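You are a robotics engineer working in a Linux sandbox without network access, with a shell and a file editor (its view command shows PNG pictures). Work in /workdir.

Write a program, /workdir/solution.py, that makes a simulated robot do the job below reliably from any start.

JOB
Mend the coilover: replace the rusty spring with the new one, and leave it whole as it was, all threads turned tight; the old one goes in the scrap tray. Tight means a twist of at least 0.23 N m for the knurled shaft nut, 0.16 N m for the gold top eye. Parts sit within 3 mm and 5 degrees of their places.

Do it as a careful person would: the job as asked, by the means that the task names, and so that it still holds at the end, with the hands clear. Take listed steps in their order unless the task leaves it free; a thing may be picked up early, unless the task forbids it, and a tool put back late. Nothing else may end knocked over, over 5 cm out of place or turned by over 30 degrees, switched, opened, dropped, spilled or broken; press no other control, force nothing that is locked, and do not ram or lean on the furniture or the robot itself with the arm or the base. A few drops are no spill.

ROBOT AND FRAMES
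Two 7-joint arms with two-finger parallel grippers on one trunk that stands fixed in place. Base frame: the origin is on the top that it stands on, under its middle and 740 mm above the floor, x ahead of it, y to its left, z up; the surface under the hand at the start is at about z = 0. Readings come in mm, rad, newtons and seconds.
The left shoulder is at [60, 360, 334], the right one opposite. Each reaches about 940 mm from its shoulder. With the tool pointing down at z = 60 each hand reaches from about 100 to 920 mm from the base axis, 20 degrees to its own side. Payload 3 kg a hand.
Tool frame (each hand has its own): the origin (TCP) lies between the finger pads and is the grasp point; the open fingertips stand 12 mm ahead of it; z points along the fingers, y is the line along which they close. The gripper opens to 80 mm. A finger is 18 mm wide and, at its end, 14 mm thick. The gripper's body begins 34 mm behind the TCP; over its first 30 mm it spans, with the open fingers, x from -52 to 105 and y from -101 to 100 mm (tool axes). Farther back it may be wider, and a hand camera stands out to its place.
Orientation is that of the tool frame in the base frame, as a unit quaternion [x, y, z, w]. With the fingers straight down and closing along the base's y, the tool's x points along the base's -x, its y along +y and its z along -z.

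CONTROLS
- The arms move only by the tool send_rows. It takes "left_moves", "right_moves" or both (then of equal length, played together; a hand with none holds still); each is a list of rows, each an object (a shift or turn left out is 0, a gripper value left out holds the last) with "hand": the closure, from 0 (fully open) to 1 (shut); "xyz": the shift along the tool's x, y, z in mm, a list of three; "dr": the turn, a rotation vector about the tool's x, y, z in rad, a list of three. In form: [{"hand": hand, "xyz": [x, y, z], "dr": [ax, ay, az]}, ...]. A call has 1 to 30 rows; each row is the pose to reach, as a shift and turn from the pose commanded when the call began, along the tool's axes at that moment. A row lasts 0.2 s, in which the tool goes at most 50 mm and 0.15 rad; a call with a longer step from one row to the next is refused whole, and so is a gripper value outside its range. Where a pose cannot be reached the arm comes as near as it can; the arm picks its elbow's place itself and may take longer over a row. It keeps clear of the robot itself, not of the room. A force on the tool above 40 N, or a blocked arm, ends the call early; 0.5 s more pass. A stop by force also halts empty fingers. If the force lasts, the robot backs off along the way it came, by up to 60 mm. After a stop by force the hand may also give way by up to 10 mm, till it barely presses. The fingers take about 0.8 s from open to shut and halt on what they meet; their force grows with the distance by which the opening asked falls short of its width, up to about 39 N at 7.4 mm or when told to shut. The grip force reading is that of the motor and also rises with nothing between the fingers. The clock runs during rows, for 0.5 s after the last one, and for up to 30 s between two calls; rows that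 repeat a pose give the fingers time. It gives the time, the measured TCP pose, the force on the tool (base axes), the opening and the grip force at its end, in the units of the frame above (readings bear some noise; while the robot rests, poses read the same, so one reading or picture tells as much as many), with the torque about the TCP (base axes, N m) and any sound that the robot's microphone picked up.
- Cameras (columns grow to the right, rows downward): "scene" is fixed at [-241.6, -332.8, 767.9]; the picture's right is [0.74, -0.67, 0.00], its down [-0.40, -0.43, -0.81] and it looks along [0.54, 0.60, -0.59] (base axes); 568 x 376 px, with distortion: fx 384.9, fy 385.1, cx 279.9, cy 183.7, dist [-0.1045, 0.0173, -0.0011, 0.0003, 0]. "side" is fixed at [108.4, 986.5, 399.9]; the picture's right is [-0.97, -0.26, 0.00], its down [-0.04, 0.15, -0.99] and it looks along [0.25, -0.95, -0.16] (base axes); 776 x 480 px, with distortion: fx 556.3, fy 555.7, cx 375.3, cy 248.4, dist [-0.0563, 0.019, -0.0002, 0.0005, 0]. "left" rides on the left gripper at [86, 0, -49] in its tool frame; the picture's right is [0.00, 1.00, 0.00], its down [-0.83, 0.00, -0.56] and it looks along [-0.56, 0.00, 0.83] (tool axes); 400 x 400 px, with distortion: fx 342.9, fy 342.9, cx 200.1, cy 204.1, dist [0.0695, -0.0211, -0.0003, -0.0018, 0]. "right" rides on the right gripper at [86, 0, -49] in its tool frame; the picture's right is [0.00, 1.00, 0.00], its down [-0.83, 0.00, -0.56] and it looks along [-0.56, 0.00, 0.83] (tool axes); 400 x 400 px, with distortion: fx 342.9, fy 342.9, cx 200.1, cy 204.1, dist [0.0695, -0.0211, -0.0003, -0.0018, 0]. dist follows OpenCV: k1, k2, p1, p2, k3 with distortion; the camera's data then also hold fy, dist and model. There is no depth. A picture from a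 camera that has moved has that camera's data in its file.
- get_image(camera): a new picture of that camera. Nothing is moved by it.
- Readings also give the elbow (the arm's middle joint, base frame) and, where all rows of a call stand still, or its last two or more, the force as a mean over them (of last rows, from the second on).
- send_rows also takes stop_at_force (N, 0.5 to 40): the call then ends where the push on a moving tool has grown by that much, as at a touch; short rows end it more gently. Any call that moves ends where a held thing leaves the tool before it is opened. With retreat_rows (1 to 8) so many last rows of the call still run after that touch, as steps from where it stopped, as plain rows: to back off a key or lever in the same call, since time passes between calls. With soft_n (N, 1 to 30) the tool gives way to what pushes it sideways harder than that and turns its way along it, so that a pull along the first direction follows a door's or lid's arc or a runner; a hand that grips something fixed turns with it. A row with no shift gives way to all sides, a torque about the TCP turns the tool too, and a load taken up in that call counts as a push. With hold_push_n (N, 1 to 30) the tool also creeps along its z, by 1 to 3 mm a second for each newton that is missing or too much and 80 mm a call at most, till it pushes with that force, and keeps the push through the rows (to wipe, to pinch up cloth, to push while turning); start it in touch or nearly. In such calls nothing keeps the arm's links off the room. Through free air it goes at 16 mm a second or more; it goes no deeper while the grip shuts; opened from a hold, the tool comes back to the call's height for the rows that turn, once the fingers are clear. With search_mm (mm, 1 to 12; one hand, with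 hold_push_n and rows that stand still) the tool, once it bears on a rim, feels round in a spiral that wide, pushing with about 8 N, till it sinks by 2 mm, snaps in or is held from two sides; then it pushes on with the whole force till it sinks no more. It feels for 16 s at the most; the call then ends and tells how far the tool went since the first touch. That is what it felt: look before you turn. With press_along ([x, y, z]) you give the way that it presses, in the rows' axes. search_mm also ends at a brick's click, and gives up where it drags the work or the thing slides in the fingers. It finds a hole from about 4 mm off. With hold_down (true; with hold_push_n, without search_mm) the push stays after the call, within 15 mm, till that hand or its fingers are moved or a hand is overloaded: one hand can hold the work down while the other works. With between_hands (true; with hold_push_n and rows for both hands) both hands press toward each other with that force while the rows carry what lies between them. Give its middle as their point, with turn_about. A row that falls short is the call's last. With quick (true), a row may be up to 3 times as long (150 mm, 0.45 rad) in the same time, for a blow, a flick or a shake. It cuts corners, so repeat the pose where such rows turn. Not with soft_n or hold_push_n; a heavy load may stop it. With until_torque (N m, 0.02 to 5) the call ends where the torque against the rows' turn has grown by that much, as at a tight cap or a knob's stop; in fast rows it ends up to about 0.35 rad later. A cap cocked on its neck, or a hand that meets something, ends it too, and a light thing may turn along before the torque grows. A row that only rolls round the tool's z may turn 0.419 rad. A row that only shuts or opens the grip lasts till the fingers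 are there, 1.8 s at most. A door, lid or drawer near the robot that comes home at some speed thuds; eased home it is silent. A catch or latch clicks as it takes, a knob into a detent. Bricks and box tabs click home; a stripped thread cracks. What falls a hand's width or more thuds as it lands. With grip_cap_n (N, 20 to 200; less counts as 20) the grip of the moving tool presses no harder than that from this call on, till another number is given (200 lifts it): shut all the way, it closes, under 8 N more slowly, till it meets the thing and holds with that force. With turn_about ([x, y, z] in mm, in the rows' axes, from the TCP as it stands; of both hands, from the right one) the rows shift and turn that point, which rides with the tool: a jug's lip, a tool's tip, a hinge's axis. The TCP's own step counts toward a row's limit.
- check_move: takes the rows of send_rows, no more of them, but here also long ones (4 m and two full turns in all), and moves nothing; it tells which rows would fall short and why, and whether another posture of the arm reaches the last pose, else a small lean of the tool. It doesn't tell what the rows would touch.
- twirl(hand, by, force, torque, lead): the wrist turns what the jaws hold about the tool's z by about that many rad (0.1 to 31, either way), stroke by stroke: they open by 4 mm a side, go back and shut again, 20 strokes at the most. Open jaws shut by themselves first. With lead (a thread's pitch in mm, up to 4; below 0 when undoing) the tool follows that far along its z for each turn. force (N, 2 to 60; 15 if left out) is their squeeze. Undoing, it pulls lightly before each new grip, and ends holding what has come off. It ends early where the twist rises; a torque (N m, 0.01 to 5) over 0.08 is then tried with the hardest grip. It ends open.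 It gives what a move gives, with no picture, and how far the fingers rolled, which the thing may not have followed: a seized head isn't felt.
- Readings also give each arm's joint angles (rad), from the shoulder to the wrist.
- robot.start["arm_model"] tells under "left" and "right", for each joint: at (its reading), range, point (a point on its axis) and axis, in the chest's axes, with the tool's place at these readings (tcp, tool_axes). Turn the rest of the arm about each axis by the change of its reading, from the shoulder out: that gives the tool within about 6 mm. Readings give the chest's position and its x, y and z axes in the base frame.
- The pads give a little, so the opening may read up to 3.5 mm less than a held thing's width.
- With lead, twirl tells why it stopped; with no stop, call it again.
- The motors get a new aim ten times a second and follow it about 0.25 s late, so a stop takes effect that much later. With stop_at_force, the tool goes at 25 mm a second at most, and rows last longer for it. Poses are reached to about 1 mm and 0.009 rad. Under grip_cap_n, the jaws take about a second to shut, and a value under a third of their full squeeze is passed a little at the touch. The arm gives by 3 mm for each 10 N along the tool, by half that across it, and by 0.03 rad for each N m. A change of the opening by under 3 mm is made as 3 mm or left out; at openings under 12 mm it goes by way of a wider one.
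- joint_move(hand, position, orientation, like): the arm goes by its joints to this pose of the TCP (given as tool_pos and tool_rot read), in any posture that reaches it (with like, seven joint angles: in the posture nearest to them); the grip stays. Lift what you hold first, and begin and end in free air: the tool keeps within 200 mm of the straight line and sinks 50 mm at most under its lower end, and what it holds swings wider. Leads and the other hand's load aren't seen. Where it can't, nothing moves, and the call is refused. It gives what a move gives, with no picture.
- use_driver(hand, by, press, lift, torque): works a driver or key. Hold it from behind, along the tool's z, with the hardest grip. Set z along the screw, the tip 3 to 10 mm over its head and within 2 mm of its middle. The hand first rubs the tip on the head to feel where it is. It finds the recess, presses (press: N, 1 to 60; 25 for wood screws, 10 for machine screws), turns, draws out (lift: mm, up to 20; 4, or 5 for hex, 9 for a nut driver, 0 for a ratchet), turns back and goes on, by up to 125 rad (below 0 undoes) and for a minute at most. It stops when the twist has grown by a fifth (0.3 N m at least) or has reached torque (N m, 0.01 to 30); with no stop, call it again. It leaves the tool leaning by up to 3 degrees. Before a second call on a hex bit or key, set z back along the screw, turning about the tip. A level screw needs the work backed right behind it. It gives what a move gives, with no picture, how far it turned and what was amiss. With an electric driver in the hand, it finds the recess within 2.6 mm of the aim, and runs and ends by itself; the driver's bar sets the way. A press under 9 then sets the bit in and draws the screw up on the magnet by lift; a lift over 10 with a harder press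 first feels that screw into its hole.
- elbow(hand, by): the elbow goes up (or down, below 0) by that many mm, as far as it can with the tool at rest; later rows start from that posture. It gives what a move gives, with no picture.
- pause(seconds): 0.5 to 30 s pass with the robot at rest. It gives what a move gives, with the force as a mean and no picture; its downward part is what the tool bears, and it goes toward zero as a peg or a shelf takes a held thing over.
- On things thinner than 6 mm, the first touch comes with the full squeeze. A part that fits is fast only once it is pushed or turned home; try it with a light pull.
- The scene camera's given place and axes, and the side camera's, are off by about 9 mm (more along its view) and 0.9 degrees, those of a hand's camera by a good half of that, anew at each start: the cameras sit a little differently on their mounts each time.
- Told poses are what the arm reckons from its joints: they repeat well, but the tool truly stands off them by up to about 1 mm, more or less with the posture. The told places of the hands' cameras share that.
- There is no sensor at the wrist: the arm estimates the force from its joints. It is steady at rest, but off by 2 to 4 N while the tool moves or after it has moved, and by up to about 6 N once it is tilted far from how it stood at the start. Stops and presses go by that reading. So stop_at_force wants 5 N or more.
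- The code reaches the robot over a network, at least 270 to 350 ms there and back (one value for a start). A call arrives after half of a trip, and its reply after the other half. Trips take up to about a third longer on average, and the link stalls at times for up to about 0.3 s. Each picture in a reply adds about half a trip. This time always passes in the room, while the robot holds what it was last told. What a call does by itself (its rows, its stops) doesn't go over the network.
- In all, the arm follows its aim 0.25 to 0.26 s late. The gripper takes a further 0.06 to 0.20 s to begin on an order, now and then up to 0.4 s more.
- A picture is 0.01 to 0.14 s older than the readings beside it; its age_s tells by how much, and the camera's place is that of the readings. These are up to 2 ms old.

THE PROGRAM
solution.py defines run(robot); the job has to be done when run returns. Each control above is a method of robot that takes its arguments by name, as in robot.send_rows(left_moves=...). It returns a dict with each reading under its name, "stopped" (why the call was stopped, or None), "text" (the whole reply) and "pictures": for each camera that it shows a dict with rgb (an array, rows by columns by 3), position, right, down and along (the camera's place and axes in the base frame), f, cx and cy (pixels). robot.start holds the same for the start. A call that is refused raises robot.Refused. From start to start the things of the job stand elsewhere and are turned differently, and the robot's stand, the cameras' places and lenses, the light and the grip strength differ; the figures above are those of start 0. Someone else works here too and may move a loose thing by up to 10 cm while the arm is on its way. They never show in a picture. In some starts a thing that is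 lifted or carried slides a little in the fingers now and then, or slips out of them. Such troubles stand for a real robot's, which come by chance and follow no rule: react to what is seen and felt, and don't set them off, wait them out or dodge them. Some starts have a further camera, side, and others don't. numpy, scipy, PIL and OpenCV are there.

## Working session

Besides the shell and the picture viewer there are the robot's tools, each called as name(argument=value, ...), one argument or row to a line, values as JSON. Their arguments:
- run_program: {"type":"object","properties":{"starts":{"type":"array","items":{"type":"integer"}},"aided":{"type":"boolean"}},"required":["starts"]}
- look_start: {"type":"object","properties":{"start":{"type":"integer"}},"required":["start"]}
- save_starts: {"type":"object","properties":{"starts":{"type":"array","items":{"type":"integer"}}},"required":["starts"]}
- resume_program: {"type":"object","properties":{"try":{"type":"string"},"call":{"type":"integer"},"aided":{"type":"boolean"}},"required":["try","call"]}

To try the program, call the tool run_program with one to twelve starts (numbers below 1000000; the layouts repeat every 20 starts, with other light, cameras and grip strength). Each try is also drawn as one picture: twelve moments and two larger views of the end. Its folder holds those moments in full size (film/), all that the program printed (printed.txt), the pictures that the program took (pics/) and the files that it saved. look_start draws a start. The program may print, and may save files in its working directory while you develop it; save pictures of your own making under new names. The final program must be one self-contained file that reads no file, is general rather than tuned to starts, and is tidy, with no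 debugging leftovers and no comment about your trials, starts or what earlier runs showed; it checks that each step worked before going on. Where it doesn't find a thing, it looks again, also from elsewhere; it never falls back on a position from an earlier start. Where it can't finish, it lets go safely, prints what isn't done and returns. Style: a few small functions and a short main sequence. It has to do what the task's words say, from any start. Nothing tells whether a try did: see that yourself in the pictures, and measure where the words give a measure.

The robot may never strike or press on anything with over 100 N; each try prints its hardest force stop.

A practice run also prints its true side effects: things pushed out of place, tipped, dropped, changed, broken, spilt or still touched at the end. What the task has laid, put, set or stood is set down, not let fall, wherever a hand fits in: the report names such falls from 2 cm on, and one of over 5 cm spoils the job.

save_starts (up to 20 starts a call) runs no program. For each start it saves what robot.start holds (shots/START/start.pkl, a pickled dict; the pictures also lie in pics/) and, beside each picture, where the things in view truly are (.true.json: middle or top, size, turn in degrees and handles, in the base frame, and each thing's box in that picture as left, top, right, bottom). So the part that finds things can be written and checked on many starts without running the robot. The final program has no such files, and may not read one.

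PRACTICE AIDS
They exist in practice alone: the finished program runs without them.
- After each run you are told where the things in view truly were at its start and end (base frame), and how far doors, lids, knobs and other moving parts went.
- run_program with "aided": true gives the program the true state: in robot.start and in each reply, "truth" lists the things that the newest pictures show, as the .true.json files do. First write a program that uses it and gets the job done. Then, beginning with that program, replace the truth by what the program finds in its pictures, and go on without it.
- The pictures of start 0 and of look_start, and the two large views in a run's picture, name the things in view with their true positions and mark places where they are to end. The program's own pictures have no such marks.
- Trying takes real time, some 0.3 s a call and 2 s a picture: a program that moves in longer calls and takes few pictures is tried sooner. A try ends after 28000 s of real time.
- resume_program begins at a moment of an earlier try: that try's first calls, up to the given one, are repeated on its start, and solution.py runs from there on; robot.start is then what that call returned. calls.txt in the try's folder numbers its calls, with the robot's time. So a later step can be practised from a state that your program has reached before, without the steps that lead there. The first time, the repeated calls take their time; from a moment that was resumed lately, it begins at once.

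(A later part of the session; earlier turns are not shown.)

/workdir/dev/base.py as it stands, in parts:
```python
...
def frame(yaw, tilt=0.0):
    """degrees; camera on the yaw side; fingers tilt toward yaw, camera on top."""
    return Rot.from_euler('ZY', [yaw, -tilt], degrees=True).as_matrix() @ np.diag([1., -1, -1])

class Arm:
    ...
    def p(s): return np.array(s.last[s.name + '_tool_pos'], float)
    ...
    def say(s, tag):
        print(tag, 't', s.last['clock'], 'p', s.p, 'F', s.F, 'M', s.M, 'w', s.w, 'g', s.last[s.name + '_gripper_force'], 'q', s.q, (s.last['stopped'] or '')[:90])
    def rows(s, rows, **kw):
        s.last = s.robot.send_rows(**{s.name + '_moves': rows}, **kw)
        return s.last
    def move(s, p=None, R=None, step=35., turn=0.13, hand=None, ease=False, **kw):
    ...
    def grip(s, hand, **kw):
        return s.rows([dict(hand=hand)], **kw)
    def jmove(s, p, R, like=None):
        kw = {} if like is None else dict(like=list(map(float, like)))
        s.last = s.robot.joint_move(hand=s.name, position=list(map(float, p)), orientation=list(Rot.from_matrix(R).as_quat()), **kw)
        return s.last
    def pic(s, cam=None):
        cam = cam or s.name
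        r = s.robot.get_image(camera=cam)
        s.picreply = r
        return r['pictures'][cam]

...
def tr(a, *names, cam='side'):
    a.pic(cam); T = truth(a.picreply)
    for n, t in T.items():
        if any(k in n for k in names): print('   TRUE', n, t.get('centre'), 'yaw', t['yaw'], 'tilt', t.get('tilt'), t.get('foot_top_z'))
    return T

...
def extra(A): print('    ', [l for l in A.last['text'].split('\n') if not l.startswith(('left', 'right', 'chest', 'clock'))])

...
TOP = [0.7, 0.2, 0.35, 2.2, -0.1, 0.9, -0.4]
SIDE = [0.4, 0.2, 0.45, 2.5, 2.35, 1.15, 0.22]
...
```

```bash
cd /workdir && cat dev/kin.py && for i in 7 8 9 10; do echo "#### e$i"; cat dev/e$i.py; done; nproc; free -g
```

```text
import numpy as np, pickle, json
from scipy.spatial.transform import Rotation as Rot
from scipy.optimize import least_squares
from base import tool_axes
S=pickle.load(open('/workdir/shots/0/start.pkl','rb'))
def fk(side,q,full=False):
    m=S['arm_model'][side]
    R=np.eye(3); t=np.zeros(3); pts=[]; axs=[]
    for i in range(7):
        a=np.array(m['axis'][i]); a/=np.linalg.norm(a); p=np.array(m['point'][i])
        pts.append(R@p+t+[0,0,334]); axs.append(R@a)
        Ri=Rot.from_rotvec(a*(q[i]-m['at'][i])).as_matrix()
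        t=t+R@(p-Ri@p); R=R@Ri
    P=R@np.array(m['tcp'])+t+[0,0,334]; A=R@np.array(m['tool_axes']).T
    return (P,A,np.array(pts),np.array(axs)) if full else (P,A)
def ik(side,p,A,q0,iters=100,center=0.0):
    rg=np.array(S['arm_model'][side]['range']); q=np.array(q0,float)
    for it in range(iters):
        P,B,pts,axs=fk(side,q,True)
        e=np.r_[(p-P)/300,Rot.from_matrix(A@B.T).as_rotvec()]
        J=np.vstack([np.cross(axs,P-pts).T/300,axs.T])
        Ji=J.T@np.linalg.inv(J@J.T+1e-4*np.eye(6))
        dq=Ji@e
        if center and it<iters-15:
            g=1/(q-rg[:,0]+0.05)**2-1/(rg[:,1]-q+0.05)**2
            n=(np.eye(7)-Ji@J)@g*center; dq+=n*min(1,0.05/max(1e-9,np.abs(n).max()))
        elif np.linalg.norm(e)<1e-4: break
        dq*=min(1,0.3/np.abs(dq).max())
        q=np.clip(q+dq,rg[:,0],rg[:,1])
    return q,np.linalg.norm(e),np.minimum(q-rg[:,0],rg[:,1]-q).min()
def layout(i):
    T={}
    for c in ['scene','side','left','right']:
        for t in json.load(open(f'/workdir/shots/{i}/pics/000_{c}.true.json'))['things']: T.setdefault(t['name'],t)
    return T
#### e7
def wig(A, c, R, d=5):
    p = A.p
    for v in ([d, 0, 0], [-d, 0, 0], [0, d, 0], [0, -d, 0], [0, 0, 0]):
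        A.move(p + v, R); print('   wiggle', v, A.p - p, A.F)
def run(robot):
    c = np.array([318., 170, 0])
    L = Arm(robot, 'left'); A = Arm(robot, 'right')
    R = frame(90, 90)
    L.move([430, 330, 300], frame(270)); L.pic()
    A.move(c + [0, -60, 140], R); A.move(c + [0, -3, 140], R, step=15); A.say('at main'); A.grip(1); A.say('grip')
    A.move(c + [0, -3, 165], R, step=10); wig(A, c, R, 7)
    A.move(c + [0, -3, 285], R, step=20); A.pic(); A.say('up')
    A.move(c + [-130, -120, 285], R); A.move(c + [-130, -120, 70], R); A.move(c + [-130, -120, 50], R, step=3, stop_at_force=6); A.say('down')
    A.grip(0); A.move(A.p + [0, 0, 150], R); A.move(c + [0, -90, 200], R); A.pic()
    R = frame(90, 80)
    A.move(c + [0, -60, 110], R); A.pic(); A.move(c + [0, -3, 110], R); A.move(c + [0, -3, 86], R, step=4, stop_at_force=8); A.say('at coupler'); A.grip(1); A.say('grip'); A.pic()
    A.move(c + [0, -3, 100], R, step=10); wig(A, c, R, 5)
    A.move(c + [0, -3, 235], R, step=20); A.pic(); A.say('up')
    A.move(c + [-130, -120, 235], R); A.move(c + [-130, -120, 105], R); A.move(c + [-130, -120, 85], R, step=3, stop_at_force=6); A.say('down')
    A.grip(0); A.move(A.p + [0, 0, 110], R); A.move(c + [0, -90, 200], R); A.pic()
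    for tilt in (80, 75, 70):
        R = frame(90, tilt)
        A.move(c + [0, -50, 110], R); A.move(c + [0, 0, 110], R, step=4, stop_at_force=8); A.say('in %d' % tilt)
        A.move(np.r_[A.p[:2], 40], R, step=4, stop_at_force=8); A.say('low %d' % tilt); A.pic(); A.pic('side')
        A.move(c + [0, -5, 110], R)
    A.move(c + [0, -60, 260], R)
    A.move(c + [-150, 130, 260], R)
    for tilt in (90, 80, 75, 70, 60):
        R = frame(90, tilt)
        A.move([180, 0, 260], R); break
#### e8
def run(robot):
    A = Arm(robot, 'right')
    def sp(): return truth(A.last).get('new spring')
    def log(tag):
        s = sp()
        print(tag, A.last['clock'], 'p', A.p, 'w', A.w, s and (np.array(s['centre']) - A.p, s['tilt']), (A.last['stopped'] or '')[:70], [l for l in A.last['text'].split('\n') if 'sound' in l])
    T0 = truth(robot.start); R = frame(270)
    home = np.array(T0['new spring']['centre']); log('start')
    A.move([300, -100, 400], R); A.move(np.r_[home[:2], 330], R); A.pic(); log('over')
    for k in range(4):
        s = sp()
        if not s: A.pic('scene'); A.last['truth'] = A.picreply['truth']; s = sp()
        if not s: return
        c = np.array(s['centre']); print('  at', c)
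        A.move(np.r_[c[:2], 120], R, hand=0.1); log(' near'); c = np.array(sp()['centre'])
        A.move(np.r_[c[:2], 20], R, step=20); A.grip(1); log(' grip')
        A.move(np.r_[c[:2], 320], R); log(' up')
        A.move(np.r_[c[:2] + [-20, -150], 320], R); log(' out')
        A.move(np.r_[c[:2], 320], R); log(' back')
        if A.w > 30:
            A.move(np.r_[c[:2], 21], R); log(' down')
        A.grip(0); A.move(np.r_[c[:2], 150], R)
    A.pic('scene'); print({n: t.get('centre', t.get('top')) for n, t in truth(A.picreply).items() if n.startswith('scrap')}, T0['scrap']['top'])
#### e9
def run(robot):
    A = Arm(robot, 'right'); L = Arm(robot, 'left')
    def sp(): return truth(A.last).get('new spring')
    def log(tag):
        s = sp()
        print(tag, A.last['clock'], 'z', A.p[2], 'w', A.w, s and (np.array(s['centre']) - A.p, s['tilt']), (A.last['stopped'] or '')[:70], A.last.get('sound', ''))
    T0 = truth(robot.start)
    if 'new spring' not in T0: return
    home = np.array(T0['new spring']['centre']); c0 = np.array(T0['gold top eye']['centre'])
    away = np.degrees(np.arctan2(*(home - c0)[1::-1]))
    R = frame(min(max(away % 360, 160), 250))
    L.move([350, 700, 480])
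    A.move(np.r_[home[:2], 330], R); A.pic(); log('over')
    for k in range(7):
        c = np.array(sp()['centre']); print('lift', k, c)
        A.move(np.r_[c[:2], 45], R, hand=0.1); c2 = np.array(sp()['centre'])
        if np.abs(c2 - c).max() > 4: print('MOVED', c2 - c); c = c2; A.move(np.r_[c[:2], 45], R)
        if A.last['stopped'] or np.abs(A.p[:2] - c[:2]).max() > 5 or sp()['tilt'] > 10: print('give up'); return
        A.move(np.r_[c[:2], 20], R, step=20); A.grip(1); log(' grip')
        if A.w < 30: A.grip(0); continue
        for z in (35, 50, 70, 100, 150, 250):
            A.move(np.r_[c[:2], z], R); log('   up')
            if A.w < 30: print('SLIPPED'); break
        if A.w > 30:
            A.move(np.r_[c[:2], 21], R); log(' down')
        A.grip(0.1)
#### e10
def run(robot):
    c = np.array([318., 170, 0])
    A = Arm(robot, 'right')
    A.move([480, -200, 260], frame(80, 80))
    for tilt in (80, 72, 60, 50):
        R = frame(80, tilt)
        A.move([540, -270, 70], R); A.move([540, -270, 0], R, step=4, stop_at_force=6); A.say('table %d' % tilt); A.move([540, -270, 70], R)
    A.move([540, -270, 260], frame(80, 72))
    R = frame(90, 72)
    A.move(c + [0, -60, 260], R); A.move(c + [0, -60, 110], R)
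    A.move(c + [0, 20, 100], R, step=3, stop_at_force=6); A.say('camera touch'); A.pic()
    A.move(c + [0, -4, 100], R, hand=0.15)
    A.move(c + [0, -4, 60], R, step=3, stop_at_force=6); A.say('bottom')
    A.move(A.p + [0, 0, 2], R); A.grip(1); A.say('grip'); tr(A, 'rusty'); A.pic()
    A.move(c + [0, -4, 100], R, step=8); A.say('up'); tr(A, 'rusty')
    p = A.p
    for v in ([7, 0, 0], [-7, 0, 0], [0, 0, 0]):
        A.move(p + v, R); print('   wiggle', v, A.p - p, A.F)
    A.move(c + [0, -4, 250], R, step=20); A.say('up'); tr(A, 'rusty'); A.pic()
    A.move([322, -40, 250], R); A.move([322, -40, 80], frame(90, 55)); A.move([322, -40, 20], frame(90, 55), step=3, stop_at_force=6); A.say('tray'); tr(A, 'rusty', 'scrap', cam='scene'); A.pic()
    A.grip(0.1); A.move([322, -40, 260], R); tr(A, 'rusty', 'scrap', cam='scene')
2
               total        used        free      shared  buff/cache   available
Mem:               3           0           3           0           0           3
Swap:              0           0           0
```

View /workdir/start0/pics/000_scene.png

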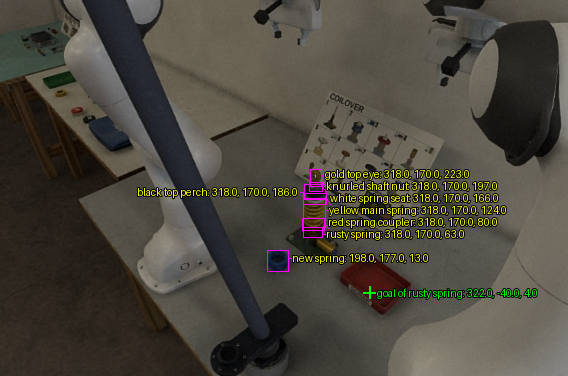

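```bash
cd /workdir && ls runs/012_start0 runs/012_start0/pics runs/012_start0/film | head -80; tail -5 runs/012_start0/calls.txt | cut -c1-300; cat runs/012_start0/log.txt | cut -c1-250; cat dev/mont.py
```

```text
runs/012_start0:
calls.txt
film
film.png
log.txt
pics
printed.txt
solution.py

runs/012_start0/film:
00_434s.png
01_457s.png
02_457s.png
03_483s.png
04_508s.png
05_536s.png
06_536s.png
07_567s.png
08_592s.png
09_597s.png
10_597s.png
11_597s.png

runs/012_start0/pics:
272_right.json
272_right.png
277_side.json
277_side.png
278_right.json
278_right.png
280_side.json
280_side.png
285_side.json
285_side.png
286_right.json
286_right.png
290_scene.json
290_scene.png
291_right.json
291_right.png
294_scene.json
294_scene.png
249 592.4 s get_image
250 592.9 s get_image
251 594.2 s send_rows
252 596.4 s send_rows
253 596.7 s get_image
table 80 t 534.6 p [ 540.5 -269.6   43.2] F [-0.2 -0.6  0.5] M [-0.23 -0.06 -0.26] w 79.8 g 0.0 q [ 0.56  0.95 -0.76  2.21  1.88  1.93  0.28] stopped in row 9 (right hand): the force on the tool changed by as much as was asked; the 
table 72 t 539.7 p [ 540.6 -269.3   35.8] F [-0.8 -1.1  1.1] M [-0.24 -0.24 -0.35] w 79.8 g 0.0 q [ 0.64  0.93 -0.8   2.24  1.87  1.81  0.31] stopped in row 11 (right hand): the force on the tool changed by as much as was asked; the
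table 60 t 545.4 p [ 540.6 -270.1   22. ] F [-0.9 -0.8  2.5] M [-0.42 -0.01 -0.2 ] w 79.8 g 0.1 q [ 0.75  0.88 -0.84  2.27  1.84  1.58  0.36] stopped in row 14 (right hand): the force on the tool changed by as much as was asked; the
table 50 t 551.8 p [ 539.9 -270.1   14.5] F [ 0.1 -1.5  2. ] M [-0.21 -0.05 -0.08] w 79.8 g 0.0 q [ 0.87  0.87 -0.89  2.29  1.83  1.42  0.42] stopped in row 16 (right hand): the force on the tool changed by as much as was asked; the
camera touch t 567.3 p [318.4 183.1 101.8] F [ 0.8 -0.8 -1.9] M [0.04 0.03 0.  ] w 79.8 g 0.1 q [ 1.62  0.59 -0.59  2.3   2.56  1.12  0.47] stopped in row 28 (right hand): the force on the tool changed by as much as was asked; the
bottom t 572.2 p [318.2 165.8  74.5] F [ 0.2 -1.3  3.8] M [-0.47  0.06 -0.13] w 67.9 g 0.0 q [ 1.58  0.64 -0.56  2.33  2.57  1.19  0.43] stopped in row 11 (right hand): the force on the tool changed by as much as was asked; the
grip t 576.0 p [317.7 166.2  76.3] F [ 1.7 -1.3  0.6] M [-0.12 -0.16 -0.25] w 49.0 g 39.3 q [ 1.58  0.63 -0.56  2.33  2.57  1.18  0.43] 
   TRUE rusty spring [318.0, 170.0, 63.0] yaw -90.0 tilt 0 [50.0, 76.0]
up t 578.2 p [317.6 165.6  99.9] F [ 0.2  0.  -3.2] M [-0.19 -0.15 -0.38] w 49.0 g 38.5 q [ 1.58  0.56 -0.57  2.35  2.54  1.14  0.44] 
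   TRUE rusty spring [318.0, 170.0, 87.0] yaw -90.0 tilt 1 [73.0, 100.0]
   wiggle [7, 0, 0] [ 4.6  0.5 -0.8] [-6.6 -2.  -1.8]
   wiggle [-7, 0, 0] [-3.5 -0.2  1.1] [ 2.9  0.4 -0.7]
   wiggle [0, 0, 0] [-0.9  0.  -0.3] [ 0.2  0.1 -0.9]
up t 584.0 p [317.1 165.6 250.4] F [ 0.6 -0.5 -1.1] M [-0.08 -0.13 -0.2 ] w 49.0 g 39.3 q [ 1.64  0.12 -0.62  2.4   2.33  0.78  0.54] 
   TRUE rusty spring [317.0, 170.0, 237.0] yaw -90.0 tilt 0 [223.0, 250.0]
tray t 592.2 p [322.6 -39.8  44.3] F [ 1.7 -0.9 -0.5] M [-0.08  0.01 -0.11] w 49.0 g 39.1 q [ 1.48  0.47 -0.73  2.69  2.23  1.13  0.32] stopped in row 14 (right hand): the force on the tool changed by as much as was asked; the
   TRUE rusty spring [323.0, -40.0, 30.0] yaw -90.0 tilt 17 [10.0, 51.0]
   TRUE scrap None yaw -92.0 tilt None None
   TRUE scrap tray [322.0, -40.0, 14.0] yaw -92.0 tilt 0 [0.0, 28.0]
   TRUE rusty spring [319.0, -41.0, 17.0] yaw -96.0 tilt 0 [4.0, 30.0]
   TRUE scrap None yaw -92.0 tilt None None
   TRUE scrap tray [322.0, -40.0, 14.0] yaw -92.0 tilt 0 [0.0, 28.0]
import sys,cv2,numpy as np,os
# usage: mont.py out scale cols files...
out,scale,cols=sys.argv[1],float(sys.argv[2]),int(sys.argv[3]); fs=sys.argv[4:]
ims=[]
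for f in fs:
    im=cv2.imread(f); s=scale*400/im.shape[0]
    im=cv2.resize(im,None,fx=s,fy=s,interpolation=cv2.INTER_CUBIC if s>1 else cv2.INTER_AREA)
    cv2.putText(im,'/'.join(f.split('/')[-3::2])[:-4],(3,12),0,0.42,(0,255,0),1); ims.append(im)
H=max(i.shape[0] for i in ims); W=max(i.shape[1] for i in ims)
ims=[np.pad(i,((0,H-i.shape[0]),(0,W-i.shape[1]),(0,0))) for i in ims]
while len(ims)%cols: ims.append(np.zeros_like(ims[0]))
cv2.imwrite(out,np.vstack([np.hstack(ims[r:r+cols]) for r in range(0,len(ims),cols)]))
```

```bash
cd /workdir && P=runs/012_start0/pics; python3 dev/mont.py m.png 1.1 3 $P/272_right.png $P/278_right.png $P/286_right.png $P/291_right.png $P/280_side.png $P/294_scene.png
```

```text
(no output)
```

View /workdir/m.png

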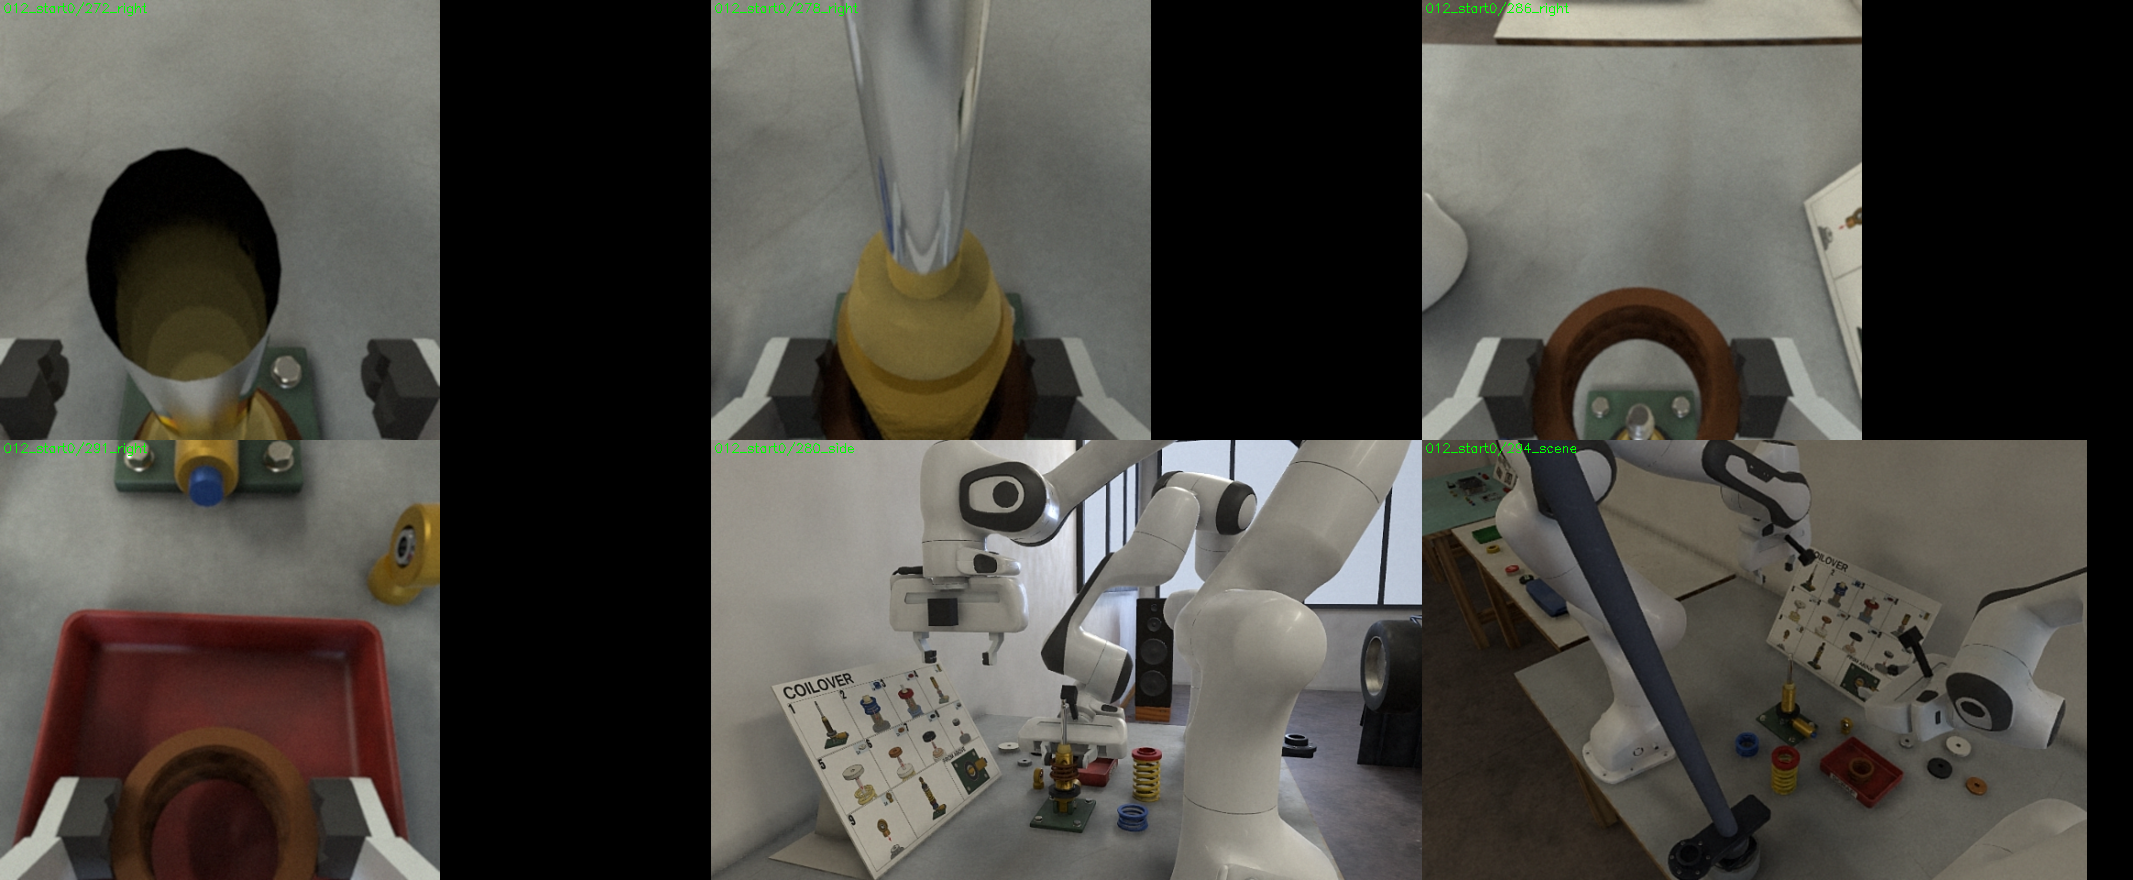

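```bash
cd /workdir
cat > dev/e11.py <<'E'
def run(robot):
    c = np.array([318., 170, 0]); tw = np.array([188., 54, 0])
    A = Arm(robot, 'right'); L = Arm(robot, 'left')
    L.move([350, 700, 480])
    T = tr(A, 'new', 'main', 'coupler')
    s = np.array(T['new spring']['centre']); s[2] = 0
    tw[:2] = T['yellow main spring']['centre'][:2]
    A.move([322, -40, 330]); A.jmove(s + [0, 0, 330], frame(180), TOP)
    A.move(s + [0, 0, 60], hand=0.1); A.pic(); A.move(s + [0, 0, 20], frame(180)); A.grip(1); A.say('grip new'); A.pic()
    A.move(s + [0, 0, 140]); A.move(tw + [0, 0, 140], frame(180)); A.pic()
    A.move(tw + [0, 0, 118], frame(180)); A.move(tw + [0, 0, 100], frame(180), step=2, stop_at_force=6); A.say('on tower'); A.grip(0.1)
    tr(A, 'new', 'main', 'coupler')
    A.move(tw + [0, 0, 300]); R = frame(90, 72); A.jmove(tw + [0, 0, 300], R, SIDE); A.say('side')
    A.move(tw + [0, -4, 150], R); A.pic(); A.move(tw + [0, -4, 115], R); A.grip(1); A.say('grip new'); A.pic(); tr(A, 'new', 'main', 'coupler')
    A.move(tw + [0, -4, 250], R); A.move(c + [0, -4, 250], R); A.pic(); A.move(c + [0, -4, 90], R, step=15, stop_at_force=8); A.say('low')
    A.move(c + [0, -4, 70], R, step=2, stop_at_force=6); A.say('down'); A.grip(0.1); tr(A, 'new')
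    A.move(c + [0, -4, 110], R); A.move(c + [0, -50, 130], R); A.pic(); A.move(c + [0, -50, 250], R)
    A.move(tw + [0, -4, 250], R); A.move(tw + [0, -4, 130], R); A.pic(); A.move(tw + [0, -4, 89], R); A.grip(1); A.say('grip coupler'); A.pic(); tr(A, 'main', 'coupler')
    A.move(tw + [0, -4, 240], R); A.move(c + [0, -4, 240], R); A.pic(); A.move(c + [0, -4, 150], R, step=15, stop_at_force=8); A.say('low')
    for z in (135, 120, 105, 90, 75):
        A.move(c + [0, -4, z], R, step=3, stop_at_force=10); A.say('down'); tr(A, 'coupler')
    A.grip(0.1); tr(A, 'new', 'coupler')
    A.move(c + [0, -4, 110], R); A.move(c + [0, -50, 130], R); A.pic(); A.move(c + [0, -50, 250], R)
    A.move(tw + [0, -4, 250], R); A.move(tw + [0, -4, 110], R); A.pic(); A.move(tw + [0, -4, 69], R); A.grip(1); A.say('grip main'); A.pic(); tr(A, 'main')
    A.move(tw + [0, -4, 295], R); A.move(c + [0, -4, 295], R); A.pic(); A.move(c + [0, -4, 165], R, step=15, stop_at_force=8); A.say('low')
    A.move(c + [0, -4, 145], R, step=2, stop_at_force=6); A.say('down'); A.grip(0.1); tr(A, 'new', 'coupler', 'main')
    A.move(c + [0, -4, 180], R); A.move(c + [0, -50, 200], R); A.pic(); A.move(c + [0, -50, 320], R)
    A.jmove([450, -120, 300], frame(270), TOP); A.pic(); A.say('end')
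E
cat dev/base.py dev/e11.py > solution.py
```

```text
(no output)
```

resume_program(
  try="runs/012_start0",
  call=253,
  aided=true,
)

```text
start 0: the program ran to its end; ended at 716 s after 82 calls; force stops 0; side effects: none; picture: runs/013_start0/film.png
truly, at the start (base frame, mm): new spring middle [198.0, 177.0, 13.0], turned 117.0 degrees; red spring coupler middle [318.0, 170.0, 80.0], turned -90.0 degrees; yellow main spring middle [318.0, 170.0, 124.0], turned -90.0 degrees; white spring seat middle [318.0, 170.0, 166.0], turned -90.0 degrees; bronze thrust washer middle [318.0, 170.0, 176.0], turned -90.0 degrees; black top perch middle [318.0, 170.0, 186.0], turned -90.0 degrees; knurled shaft nut middle [318.0, 170.0, 197.0], turned -90.0 degrees; gold top eye middle [318.0, 170.0, 223.0], turned -90.0 degrees; rusty spring middle [318.0, 170.0, 63.0], turned -90.0 degrees; scrap top [322.0, -40.0, 4.0], turned -92.0 degrees
truly, at the end (base frame, mm): new spring middle [318.0, 170.0, 63.0], turned 117.0 degrees; red spring coupler middle [318.0, 170.0, 80.0], turned -90.0 degrees; yellow main spring middle [319.0, 170.0, 124.0], turned -89.0 degrees; white spring seat middle [541.0, -150.0, 6.0], turned -90.0 degrees; bronze thrust washer middle [471.0, -230.0, 4.0], turned -90.0 degrees; black top perch middle [458.0, -151.0, 6.0], turned -90.0 degrees; knurled shaft nut middle [470.0, -60.0, 5.0], turned 90.0 degrees; gold top eye middle [400.0, 60.0, 20.0], turned -90.0 degrees; rusty spring middle [319.0, -41.0, 17.0], turned -96.0 degrees; scrap top [322.0, -40.0, 4.0], turned -92.0 degrees; scrap tray middle [322.0, -40.0, 14.0], turned -92.0 degrees; leaflet middle [598.0, 228.0, 133.0], turned -93.0 degrees
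```

```bash
cd /workdir && cut -c1-200 runs/013_start0/log.txt | sed 's/ q \[[^]]*\]//' ; python3 dev/mont.py m.png 0.75 6 runs/013_start0/pics/*right.png; tail -1 runs/013_start0/calls.txt
```

```text
   TRUE new spring [198.0, 177.0, 13.0] yaw 117.0 tilt 0 [0.0, 26.0]
   TRUE red spring coupler [188.0, 54.0, 84.0] yaw -90.0 tilt 0 [76.0, 92.0]
   TRUE yellow main spring [188.0, 54.0, 40.0] yaw -90.0 tilt 0 [-1.0, 81.0]
grip new t 612.8 p [197.9 176.9  18.8] F [ 0.3 -0.1  0. ] M [-0.3   0.04 -0.07] w 51.1 g 39.5 
on tower t 620.0 p [188.1  54.7 110.7] F [-0.5 -0.1  1.3] M [-0.24 -0.31 -0.07] w 51.1 g 39.1 stopped in row 6 (right hand): the force on the tool changed
   TRUE new spring [188.0, 56.0, 103.0] yaw 116.0 tilt 7 [86.0, 120.0]
   TRUE red spring coupler [188.0, 49.0, 84.0] yaw -90.0 tilt 0 [76.0, 92.0]
   TRUE yellow main spring [188.0, 50.0, 40.0] yaw -90.0 tilt 0 [-1.0, 81.0]
side t 627.5 p [187.9  53.9 299.9] F [ 0.4 -0.8 -0.6] M [-0.01 -0.18 -0.1 ] w 72.1 g 0.1 
grip new t 632.6 p [187.1  49.7 115. ] F [ 0.2 -1.2  1.4] M [-0.2  -0.12 -0.15] w 50.4 g 38.6 
   TRUE new spring [187.0, 56.0, 103.0] yaw 116.0 tilt 7 [86.0, 120.0]
   TRUE red spring coupler [188.0, 49.0, 84.0] yaw -90.0 tilt 0 [76.0, 92.0]
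   TRUE yellow main spring [188.0, 50.0, 40.0] yaw -90.0 tilt 0 [-1.0, 81.0]
low t 644.6 p [317.7 166.1  90.5] F [ 1.2 -2.6  1.5] M [-0.21 -0.06 -0.3 ] w 50.4 g 39.1 
down t 647.4 p [317.6 165.9  76.3] F [ 1.  -1.   1.3] M [-0.25 -0.04 -0.18] w 50.4 g 38.6 stopped in row 10 (right hand): the force on the tool changed by as muc
   TRUE new spring [318.0, 171.0, 63.0] yaw 116.0 tilt 0 [50.0, 76.0]
grip coupler t 659.9 p [188.4  49.8  88.3] F [-0.1 -1.1  0.2] M [-0.21  0.03 -0.09] w 54.9 g 38.5 
   TRUE red spring coupler [188.0, 49.0, 84.0] yaw -90.0 tilt 0 [76.0, 92.0]
   TRUE yellow main spring [188.0, 50.0, 40.0] yaw -90.0 tilt 0 [-1.0, 81.0]
low t 669.0 p [317.7 167.  150.3] F [ 2.  -1.2  2.2] M [-0.46  0.06  0.  ] w 54.9 g 39.0 
down t 671.0 p [317.9 166.5 135.2] F [ 2.4 -1.7  1.6] M [-0.35  0.21  0.09] w 54.9 g 38.7 
   TRUE red spring coupler [318.0, 165.0, 131.0] yaw -90.0 tilt 0 [123.0, 139.0]
down t 673.4 p [318.  168.1 122.5] F [0.9 4.3 5.1] M [-0.09 -0.09 -0.05] w 54.9 g 39.2 
   TRUE red spring coupler [318.0, 167.0, 118.0] yaw -89.0 tilt 12 [105.0, 132.0]
down t 675.2 p [317.9 167.7 120.2] F [0.9 2.3 2. ] M [-0.27 -0.04 -0.12] w 54.9 g 39.0 stopped in row 3 (right hand): the force on the tool changed by as much as
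   TRUE red spring coupler [318.0, 167.0, 116.0] yaw -89.0 tilt 20 [99.0, 133.0]
down t 677.1 p [317.9 167.7 120. ] F [0.9 2.6 1.8] M [-0.06 -0.08 -0.2 ] w 54.9 g 39.5 stopped in row 4 (right hand): the force on the tool changed by as much as
   TRUE red spring coupler [318.0, 167.0, 116.0] yaw -89.0 tilt 20 [99.0, 133.0]
down t 679.0 p [317.9 167.7 120. ] F [1.1 3.1 2. ] M [-0.07 -0.06 -0.19] w 54.9 g 38.4 stopped in row 3 (right hand): the force on the tool changed by as much as
   TRUE red spring coupler [318.0, 167.0, 116.0] yaw -89.0 tilt 20 [99.0, 133.0]
   TRUE new spring [318.0, 171.0, 63.0] yaw 116.0 tilt 0 [50.0, 76.0]
   TRUE red spring coupler [318.0, 167.0, 116.0] yaw -89.0 tilt 20 [99.0, 133.0]
grip main t 692.2 p [187.9  50.1  68.9] F [ 1.1 -0.5  0. ] M [ 0.04 -0.05 -0.22] w 52.1 g 39.2 
   TRUE yellow main spring [188.0, 49.0, 40.0] yaw -90.0 tilt 0 [-1.0, 81.0]
low t 703.4 p [317.7 165.8 164. ] F [ 0.9 -1.6 -1.3] M [-0.31 -0.07 -0.04] w 52.1 g 39.3 
down t 705.6 p [317.2 166.7 156.2] F [ 0.8 -0.7  0.6] M [-0.11 -0.07 -0.28] w 52.1 g 38.8 stopped in row 7 (right hand): the force on the tool changed by as much
   TRUE new spring [318.0, 170.0, 63.0] yaw 117.0 tilt 0 [50.0, 76.0]
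   TRUE red spring coupler [318.0, 170.0, 80.0] yaw -90.0 tilt 0 [72.0, 88.0]
   TRUE yellow main spring [319.0, 170.0, 124.0] yaw -89.0 tilt 0 [83.0, 165.0]
end t 715.9 p [ 449.8 -120.6  299.7] F [-0.5  1.1 -0.6] M [-0.09 -0.25 -0.05] w 72.1 g 0.0 
335 716.2 s get_image
```

View /workdir/m.png

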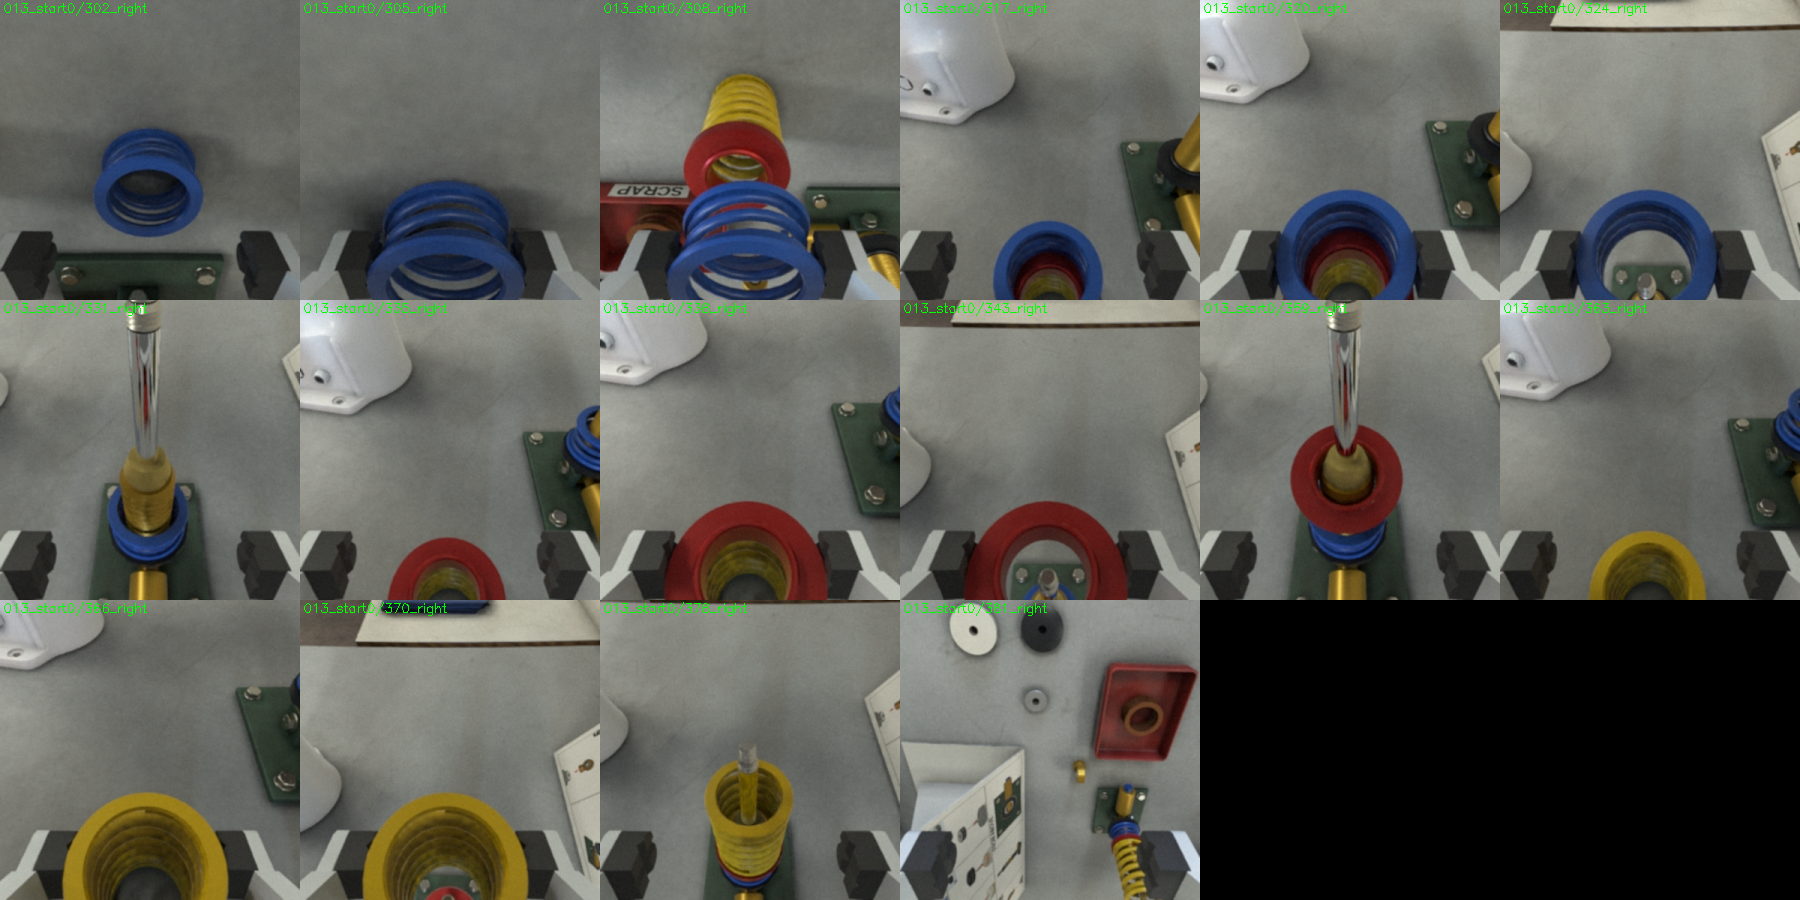

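```bash
cd /workdir
cat > dev/e12.py <<'E'
def run(robot):
    c = np.array([318., 170, 0]); R = frame(270)
    A = Arm(robot, 'right'); A.rows([dict()])
    for name, s, zg, zs, op, err in (('seat', [541, -150, 0], 17.5, 178, 0.15, [0, 0, 0]), ('washer', [471, -230, 0], 14, 186, 0.3, [1.0, 0.5, 0]), ('perch', [458, -151, 0], 14, 194, 0.2, [-2, 1.5, 0])):
        s = np.array(s, float)
        A.move(s + [0, 0, 120], R, hand=op); A.move(s + [0, 0, 60], R); A.pic(); A.move(s + [0, 0, zg], R, step=15); A.grip(1); A.say('grip ' + name); A.pic()
        A.move(s + [0, 0, 250], R); A.move(c + err + [0, 0, 250], R); A.pic()
        A.move(c + err + [0, 0, 208 + zg + 5], R); A.pic(); tr(A, name)
        A.move(c + err + [0, 0, zs - 2], R, step=2, stop_at_force=6); A.say('down'); tr(A, name)
        if A.p[2] > zs + 3:
            A.rows([dict()] * 3, hold_push_n=8, search_mm=4); A.say('search'); extra(A); tr(A, name)
            A.move(np.r_[A.p[:2], zs - 2], step=2, stop_at_force=8); A.say('down'); tr(A, name)
        A.grip(op); tr(A, name)
        A.move(c + [0, 0, 250], R); A.pic(); A.move(c + [0, -100, 250], R)
    s = np.array([470., -60, 0])
    A.move(s + [0, 0, 120], R, hand=0.4); A.move(s + [0, 0, 60], R); A.pic(); A.move(s + [0, 0, 13.5], R, step=15); A.grip(1); A.say('grip nut'); A.pic()
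    A.move(s + [0, 0, 250], R); A.move(c + [0, 0, 250], R); A.pic(); A.move(c + [0, 0, 227], R); A.pic()
    A.move(c + [0, 0, 200], R, step=1.5, stop_at_force=6); A.say('nut down'); tr(A, 'nut'); A.pic()
E
cat dev/base.py dev/e12.py > solution.py
```

```text
(no output)
```

resume_program(
  try="runs/013_start0",
  call=335,
  aided=true,
)

```text
start 0: the program ran to its end; ended at 821 s after 76 calls; force stops 0; side effects: co nut is still touched; picture: runs/014_start0/film.png
truly, at the start (base frame, mm): new spring middle [198.0, 177.0, 13.0], turned 117.0 degrees; red spring coupler middle [318.0, 170.0, 80.0], turned -90.0 degrees; yellow main spring middle [318.0, 170.0, 124.0], turned -90.0 degrees; white spring seat middle [318.0, 170.0, 166.0], turned -90.0 degrees; bronze thrust washer middle [318.0, 170.0, 176.0], turned -90.0 degrees; black top perch middle [318.0, 170.0, 186.0], turned -90.0 degrees; knurled shaft nut middle [318.0, 170.0, 197.0], turned -90.0 degrees; gold top eye middle [318.0, 170.0, 223.0], turned -90.0 degrees; rusty spring middle [318.0, 170.0, 63.0], turned -90.0 degrees; scrap top [322.0, -40.0, 4.0], turned -92.0 degrees
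truly, at the end (base frame, mm): new spring middle [318.0, 170.0, 63.0], turned 115.0 degrees; red spring coupler middle [318.0, 170.0, 80.0], turned -92.0 degrees; yellow main spring middle [318.0, 171.0, 124.0], turned -89.0 degrees; white spring seat middle [318.0, 170.0, 166.0], turned -90.0 degrees; bronze thrust washer middle [319.0, 170.0, 176.0], turned -90.0 degrees; black top perch middle [318.0, 170.0, 186.0], turned -90.0 degrees; knurled shaft nut middle [318.0, 170.0, 206.0], turned 89.0 degrees; gold top eye middle [400.0, 60.0, 20.0], turned -90.0 degrees; rusty spring middle [319.0, -41.0, 17.0], turned -96.0 degrees; scrap top [322.0, -40.0, 4.0], turned -92.0 degrees; scrap tray middle [322.0, -40.0, 14.0], turned -92.0 degrees; leaflet middle [598.0, 228.0, 133.0], turned -93.0 degrees
```

```bash
cd /workdir && cut -c1-330 runs/014_start0/log.txt | sed 's/ q \[[^]]*\]//' ; python3 dev/mont.py m.png 0.85 5 runs/014_start0/pics/*right.png; tail -3 runs/014_start0/calls.txt
```

```text
grip seat t 724.6 p [ 540.5 -149.5   17.9] F [-0.2 -0.7 -0.2] M [ 0.12 -0.18 -0.16] w 52.8 g 38.3 
   TRUE white spring seat [318.0, 169.0, 219.0] yaw -90.0 tilt 0 [213.0, 225.0]
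down t 739.1 p [318.1 170.3 178. ] F [0.3 0.  1.9] M [-0.09 -0.22  0.04] w 52.8 g 38.9 
   TRUE white spring seat [318.0, 170.0, 166.0] yaw -90.0 tilt 0 [160.0, 172.0]
   TRUE white spring seat [318.0, 170.0, 166.0] yaw -90.0 tilt 0 [160.0, 172.0]
grip washer t 752.5 p [ 470.7 -229.6   14.5] F [0.1 0.8 0.8] M [ 0.03 -0.1  -0.1 ] w 40.9 g 38.9 
   TRUE bronze thrust washer [319.0, 169.0, 217.0] yaw -90.0 tilt 0 [213.0, 221.0]
down t 767.6 p [318.4 170.5 186.3] F [ 0.1 -0.5  1. ] M [-0.18 -0.07  0.01] w 40.9 g 39.0 stopped in row 22 (right hand): the force on the tool changed by as much as was asked; the
   TRUE bronze thrust washer [319.0, 170.0, 176.0] yaw -90.0 tilt 0 [172.0, 180.0]
   TRUE bronze thrust washer [319.0, 170.0, 176.0] yaw -90.0 tilt 0 [172.0, 180.0]
grip perch t 781.2 p [ 458.2 -151.3   13.8] F [-0.9 -0.8  0.3] M [-0.02 -0.18  0.07] w 51.1 g 39.0 
   TRUE black top perch [317.0, 172.0, 220.0] yaw -91.0 tilt 0 [213.0, 226.0]
down t 791.2 p [316.7 171.7 221.1] F [ 0.3 -0.2  0.7] M [-0.13 -0.14 -0.13] w 51.1 g 38.8 stopped in row 6 (right hand): the force on the tool changed by as much as was asked; the 
   TRUE black top perch [317.0, 172.0, 213.0] yaw -91.0 tilt 0 [207.0, 219.0]
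search t 796.1 p [317.7 170.1 193.6] F [ 0.4 -0.2  1.2] M [-0.15 -0.22 -0.1 ] w 51.1 g 38.8 stopped in row 3 (right hand): it sank and bears again, or is held from two sides; the com
     ['the right tool went since the first touch: [0.7, -1.5, -26.9]', 'stopped in row 3 (right hand): it sank and bears again, or is held from two sides; the commanded pose is now the measured one']
   TRUE black top perch [318.0, 170.0, 186.0] yaw -90.0 tilt 0 [180.0, 192.0]
down t 797.5 p [317.8 170.1 193.6] F [-0.1 -0.7  3.1] M [-0.17 -0.22 -0.1 ] w 51.1 g 38.3 
   TRUE black top perch [318.0, 170.0, 186.0] yaw -90.0 tilt 0 [180.0, 192.0]
   TRUE black top perch [318.0, 170.0, 186.0] yaw -90.0 tilt 0 [180.0, 192.0]
grip nut t 809.9 p [469.9 -59.8  13.3] F [-1.2  0.4  0.8] M [-0.17 -0.25  0.08] w 29.0 g 38.9 
nut down t 820.5 p [318.  170.3 214.2] F [-0.1  0.3  1.2] M [-0.16 -0.29  0.02] w 29.0 g 39.2 stopped in row 11 (right hand): the force on the tool changed by as much as was asked; the
   TRUE knurled shaft nut [318.0, 170.0, 206.0] yaw 89.0 tilt 0 [201.0, 211.0]
409 820.5 s send_rows
410 820.8 s get_image
411 821.2 s get_image
```

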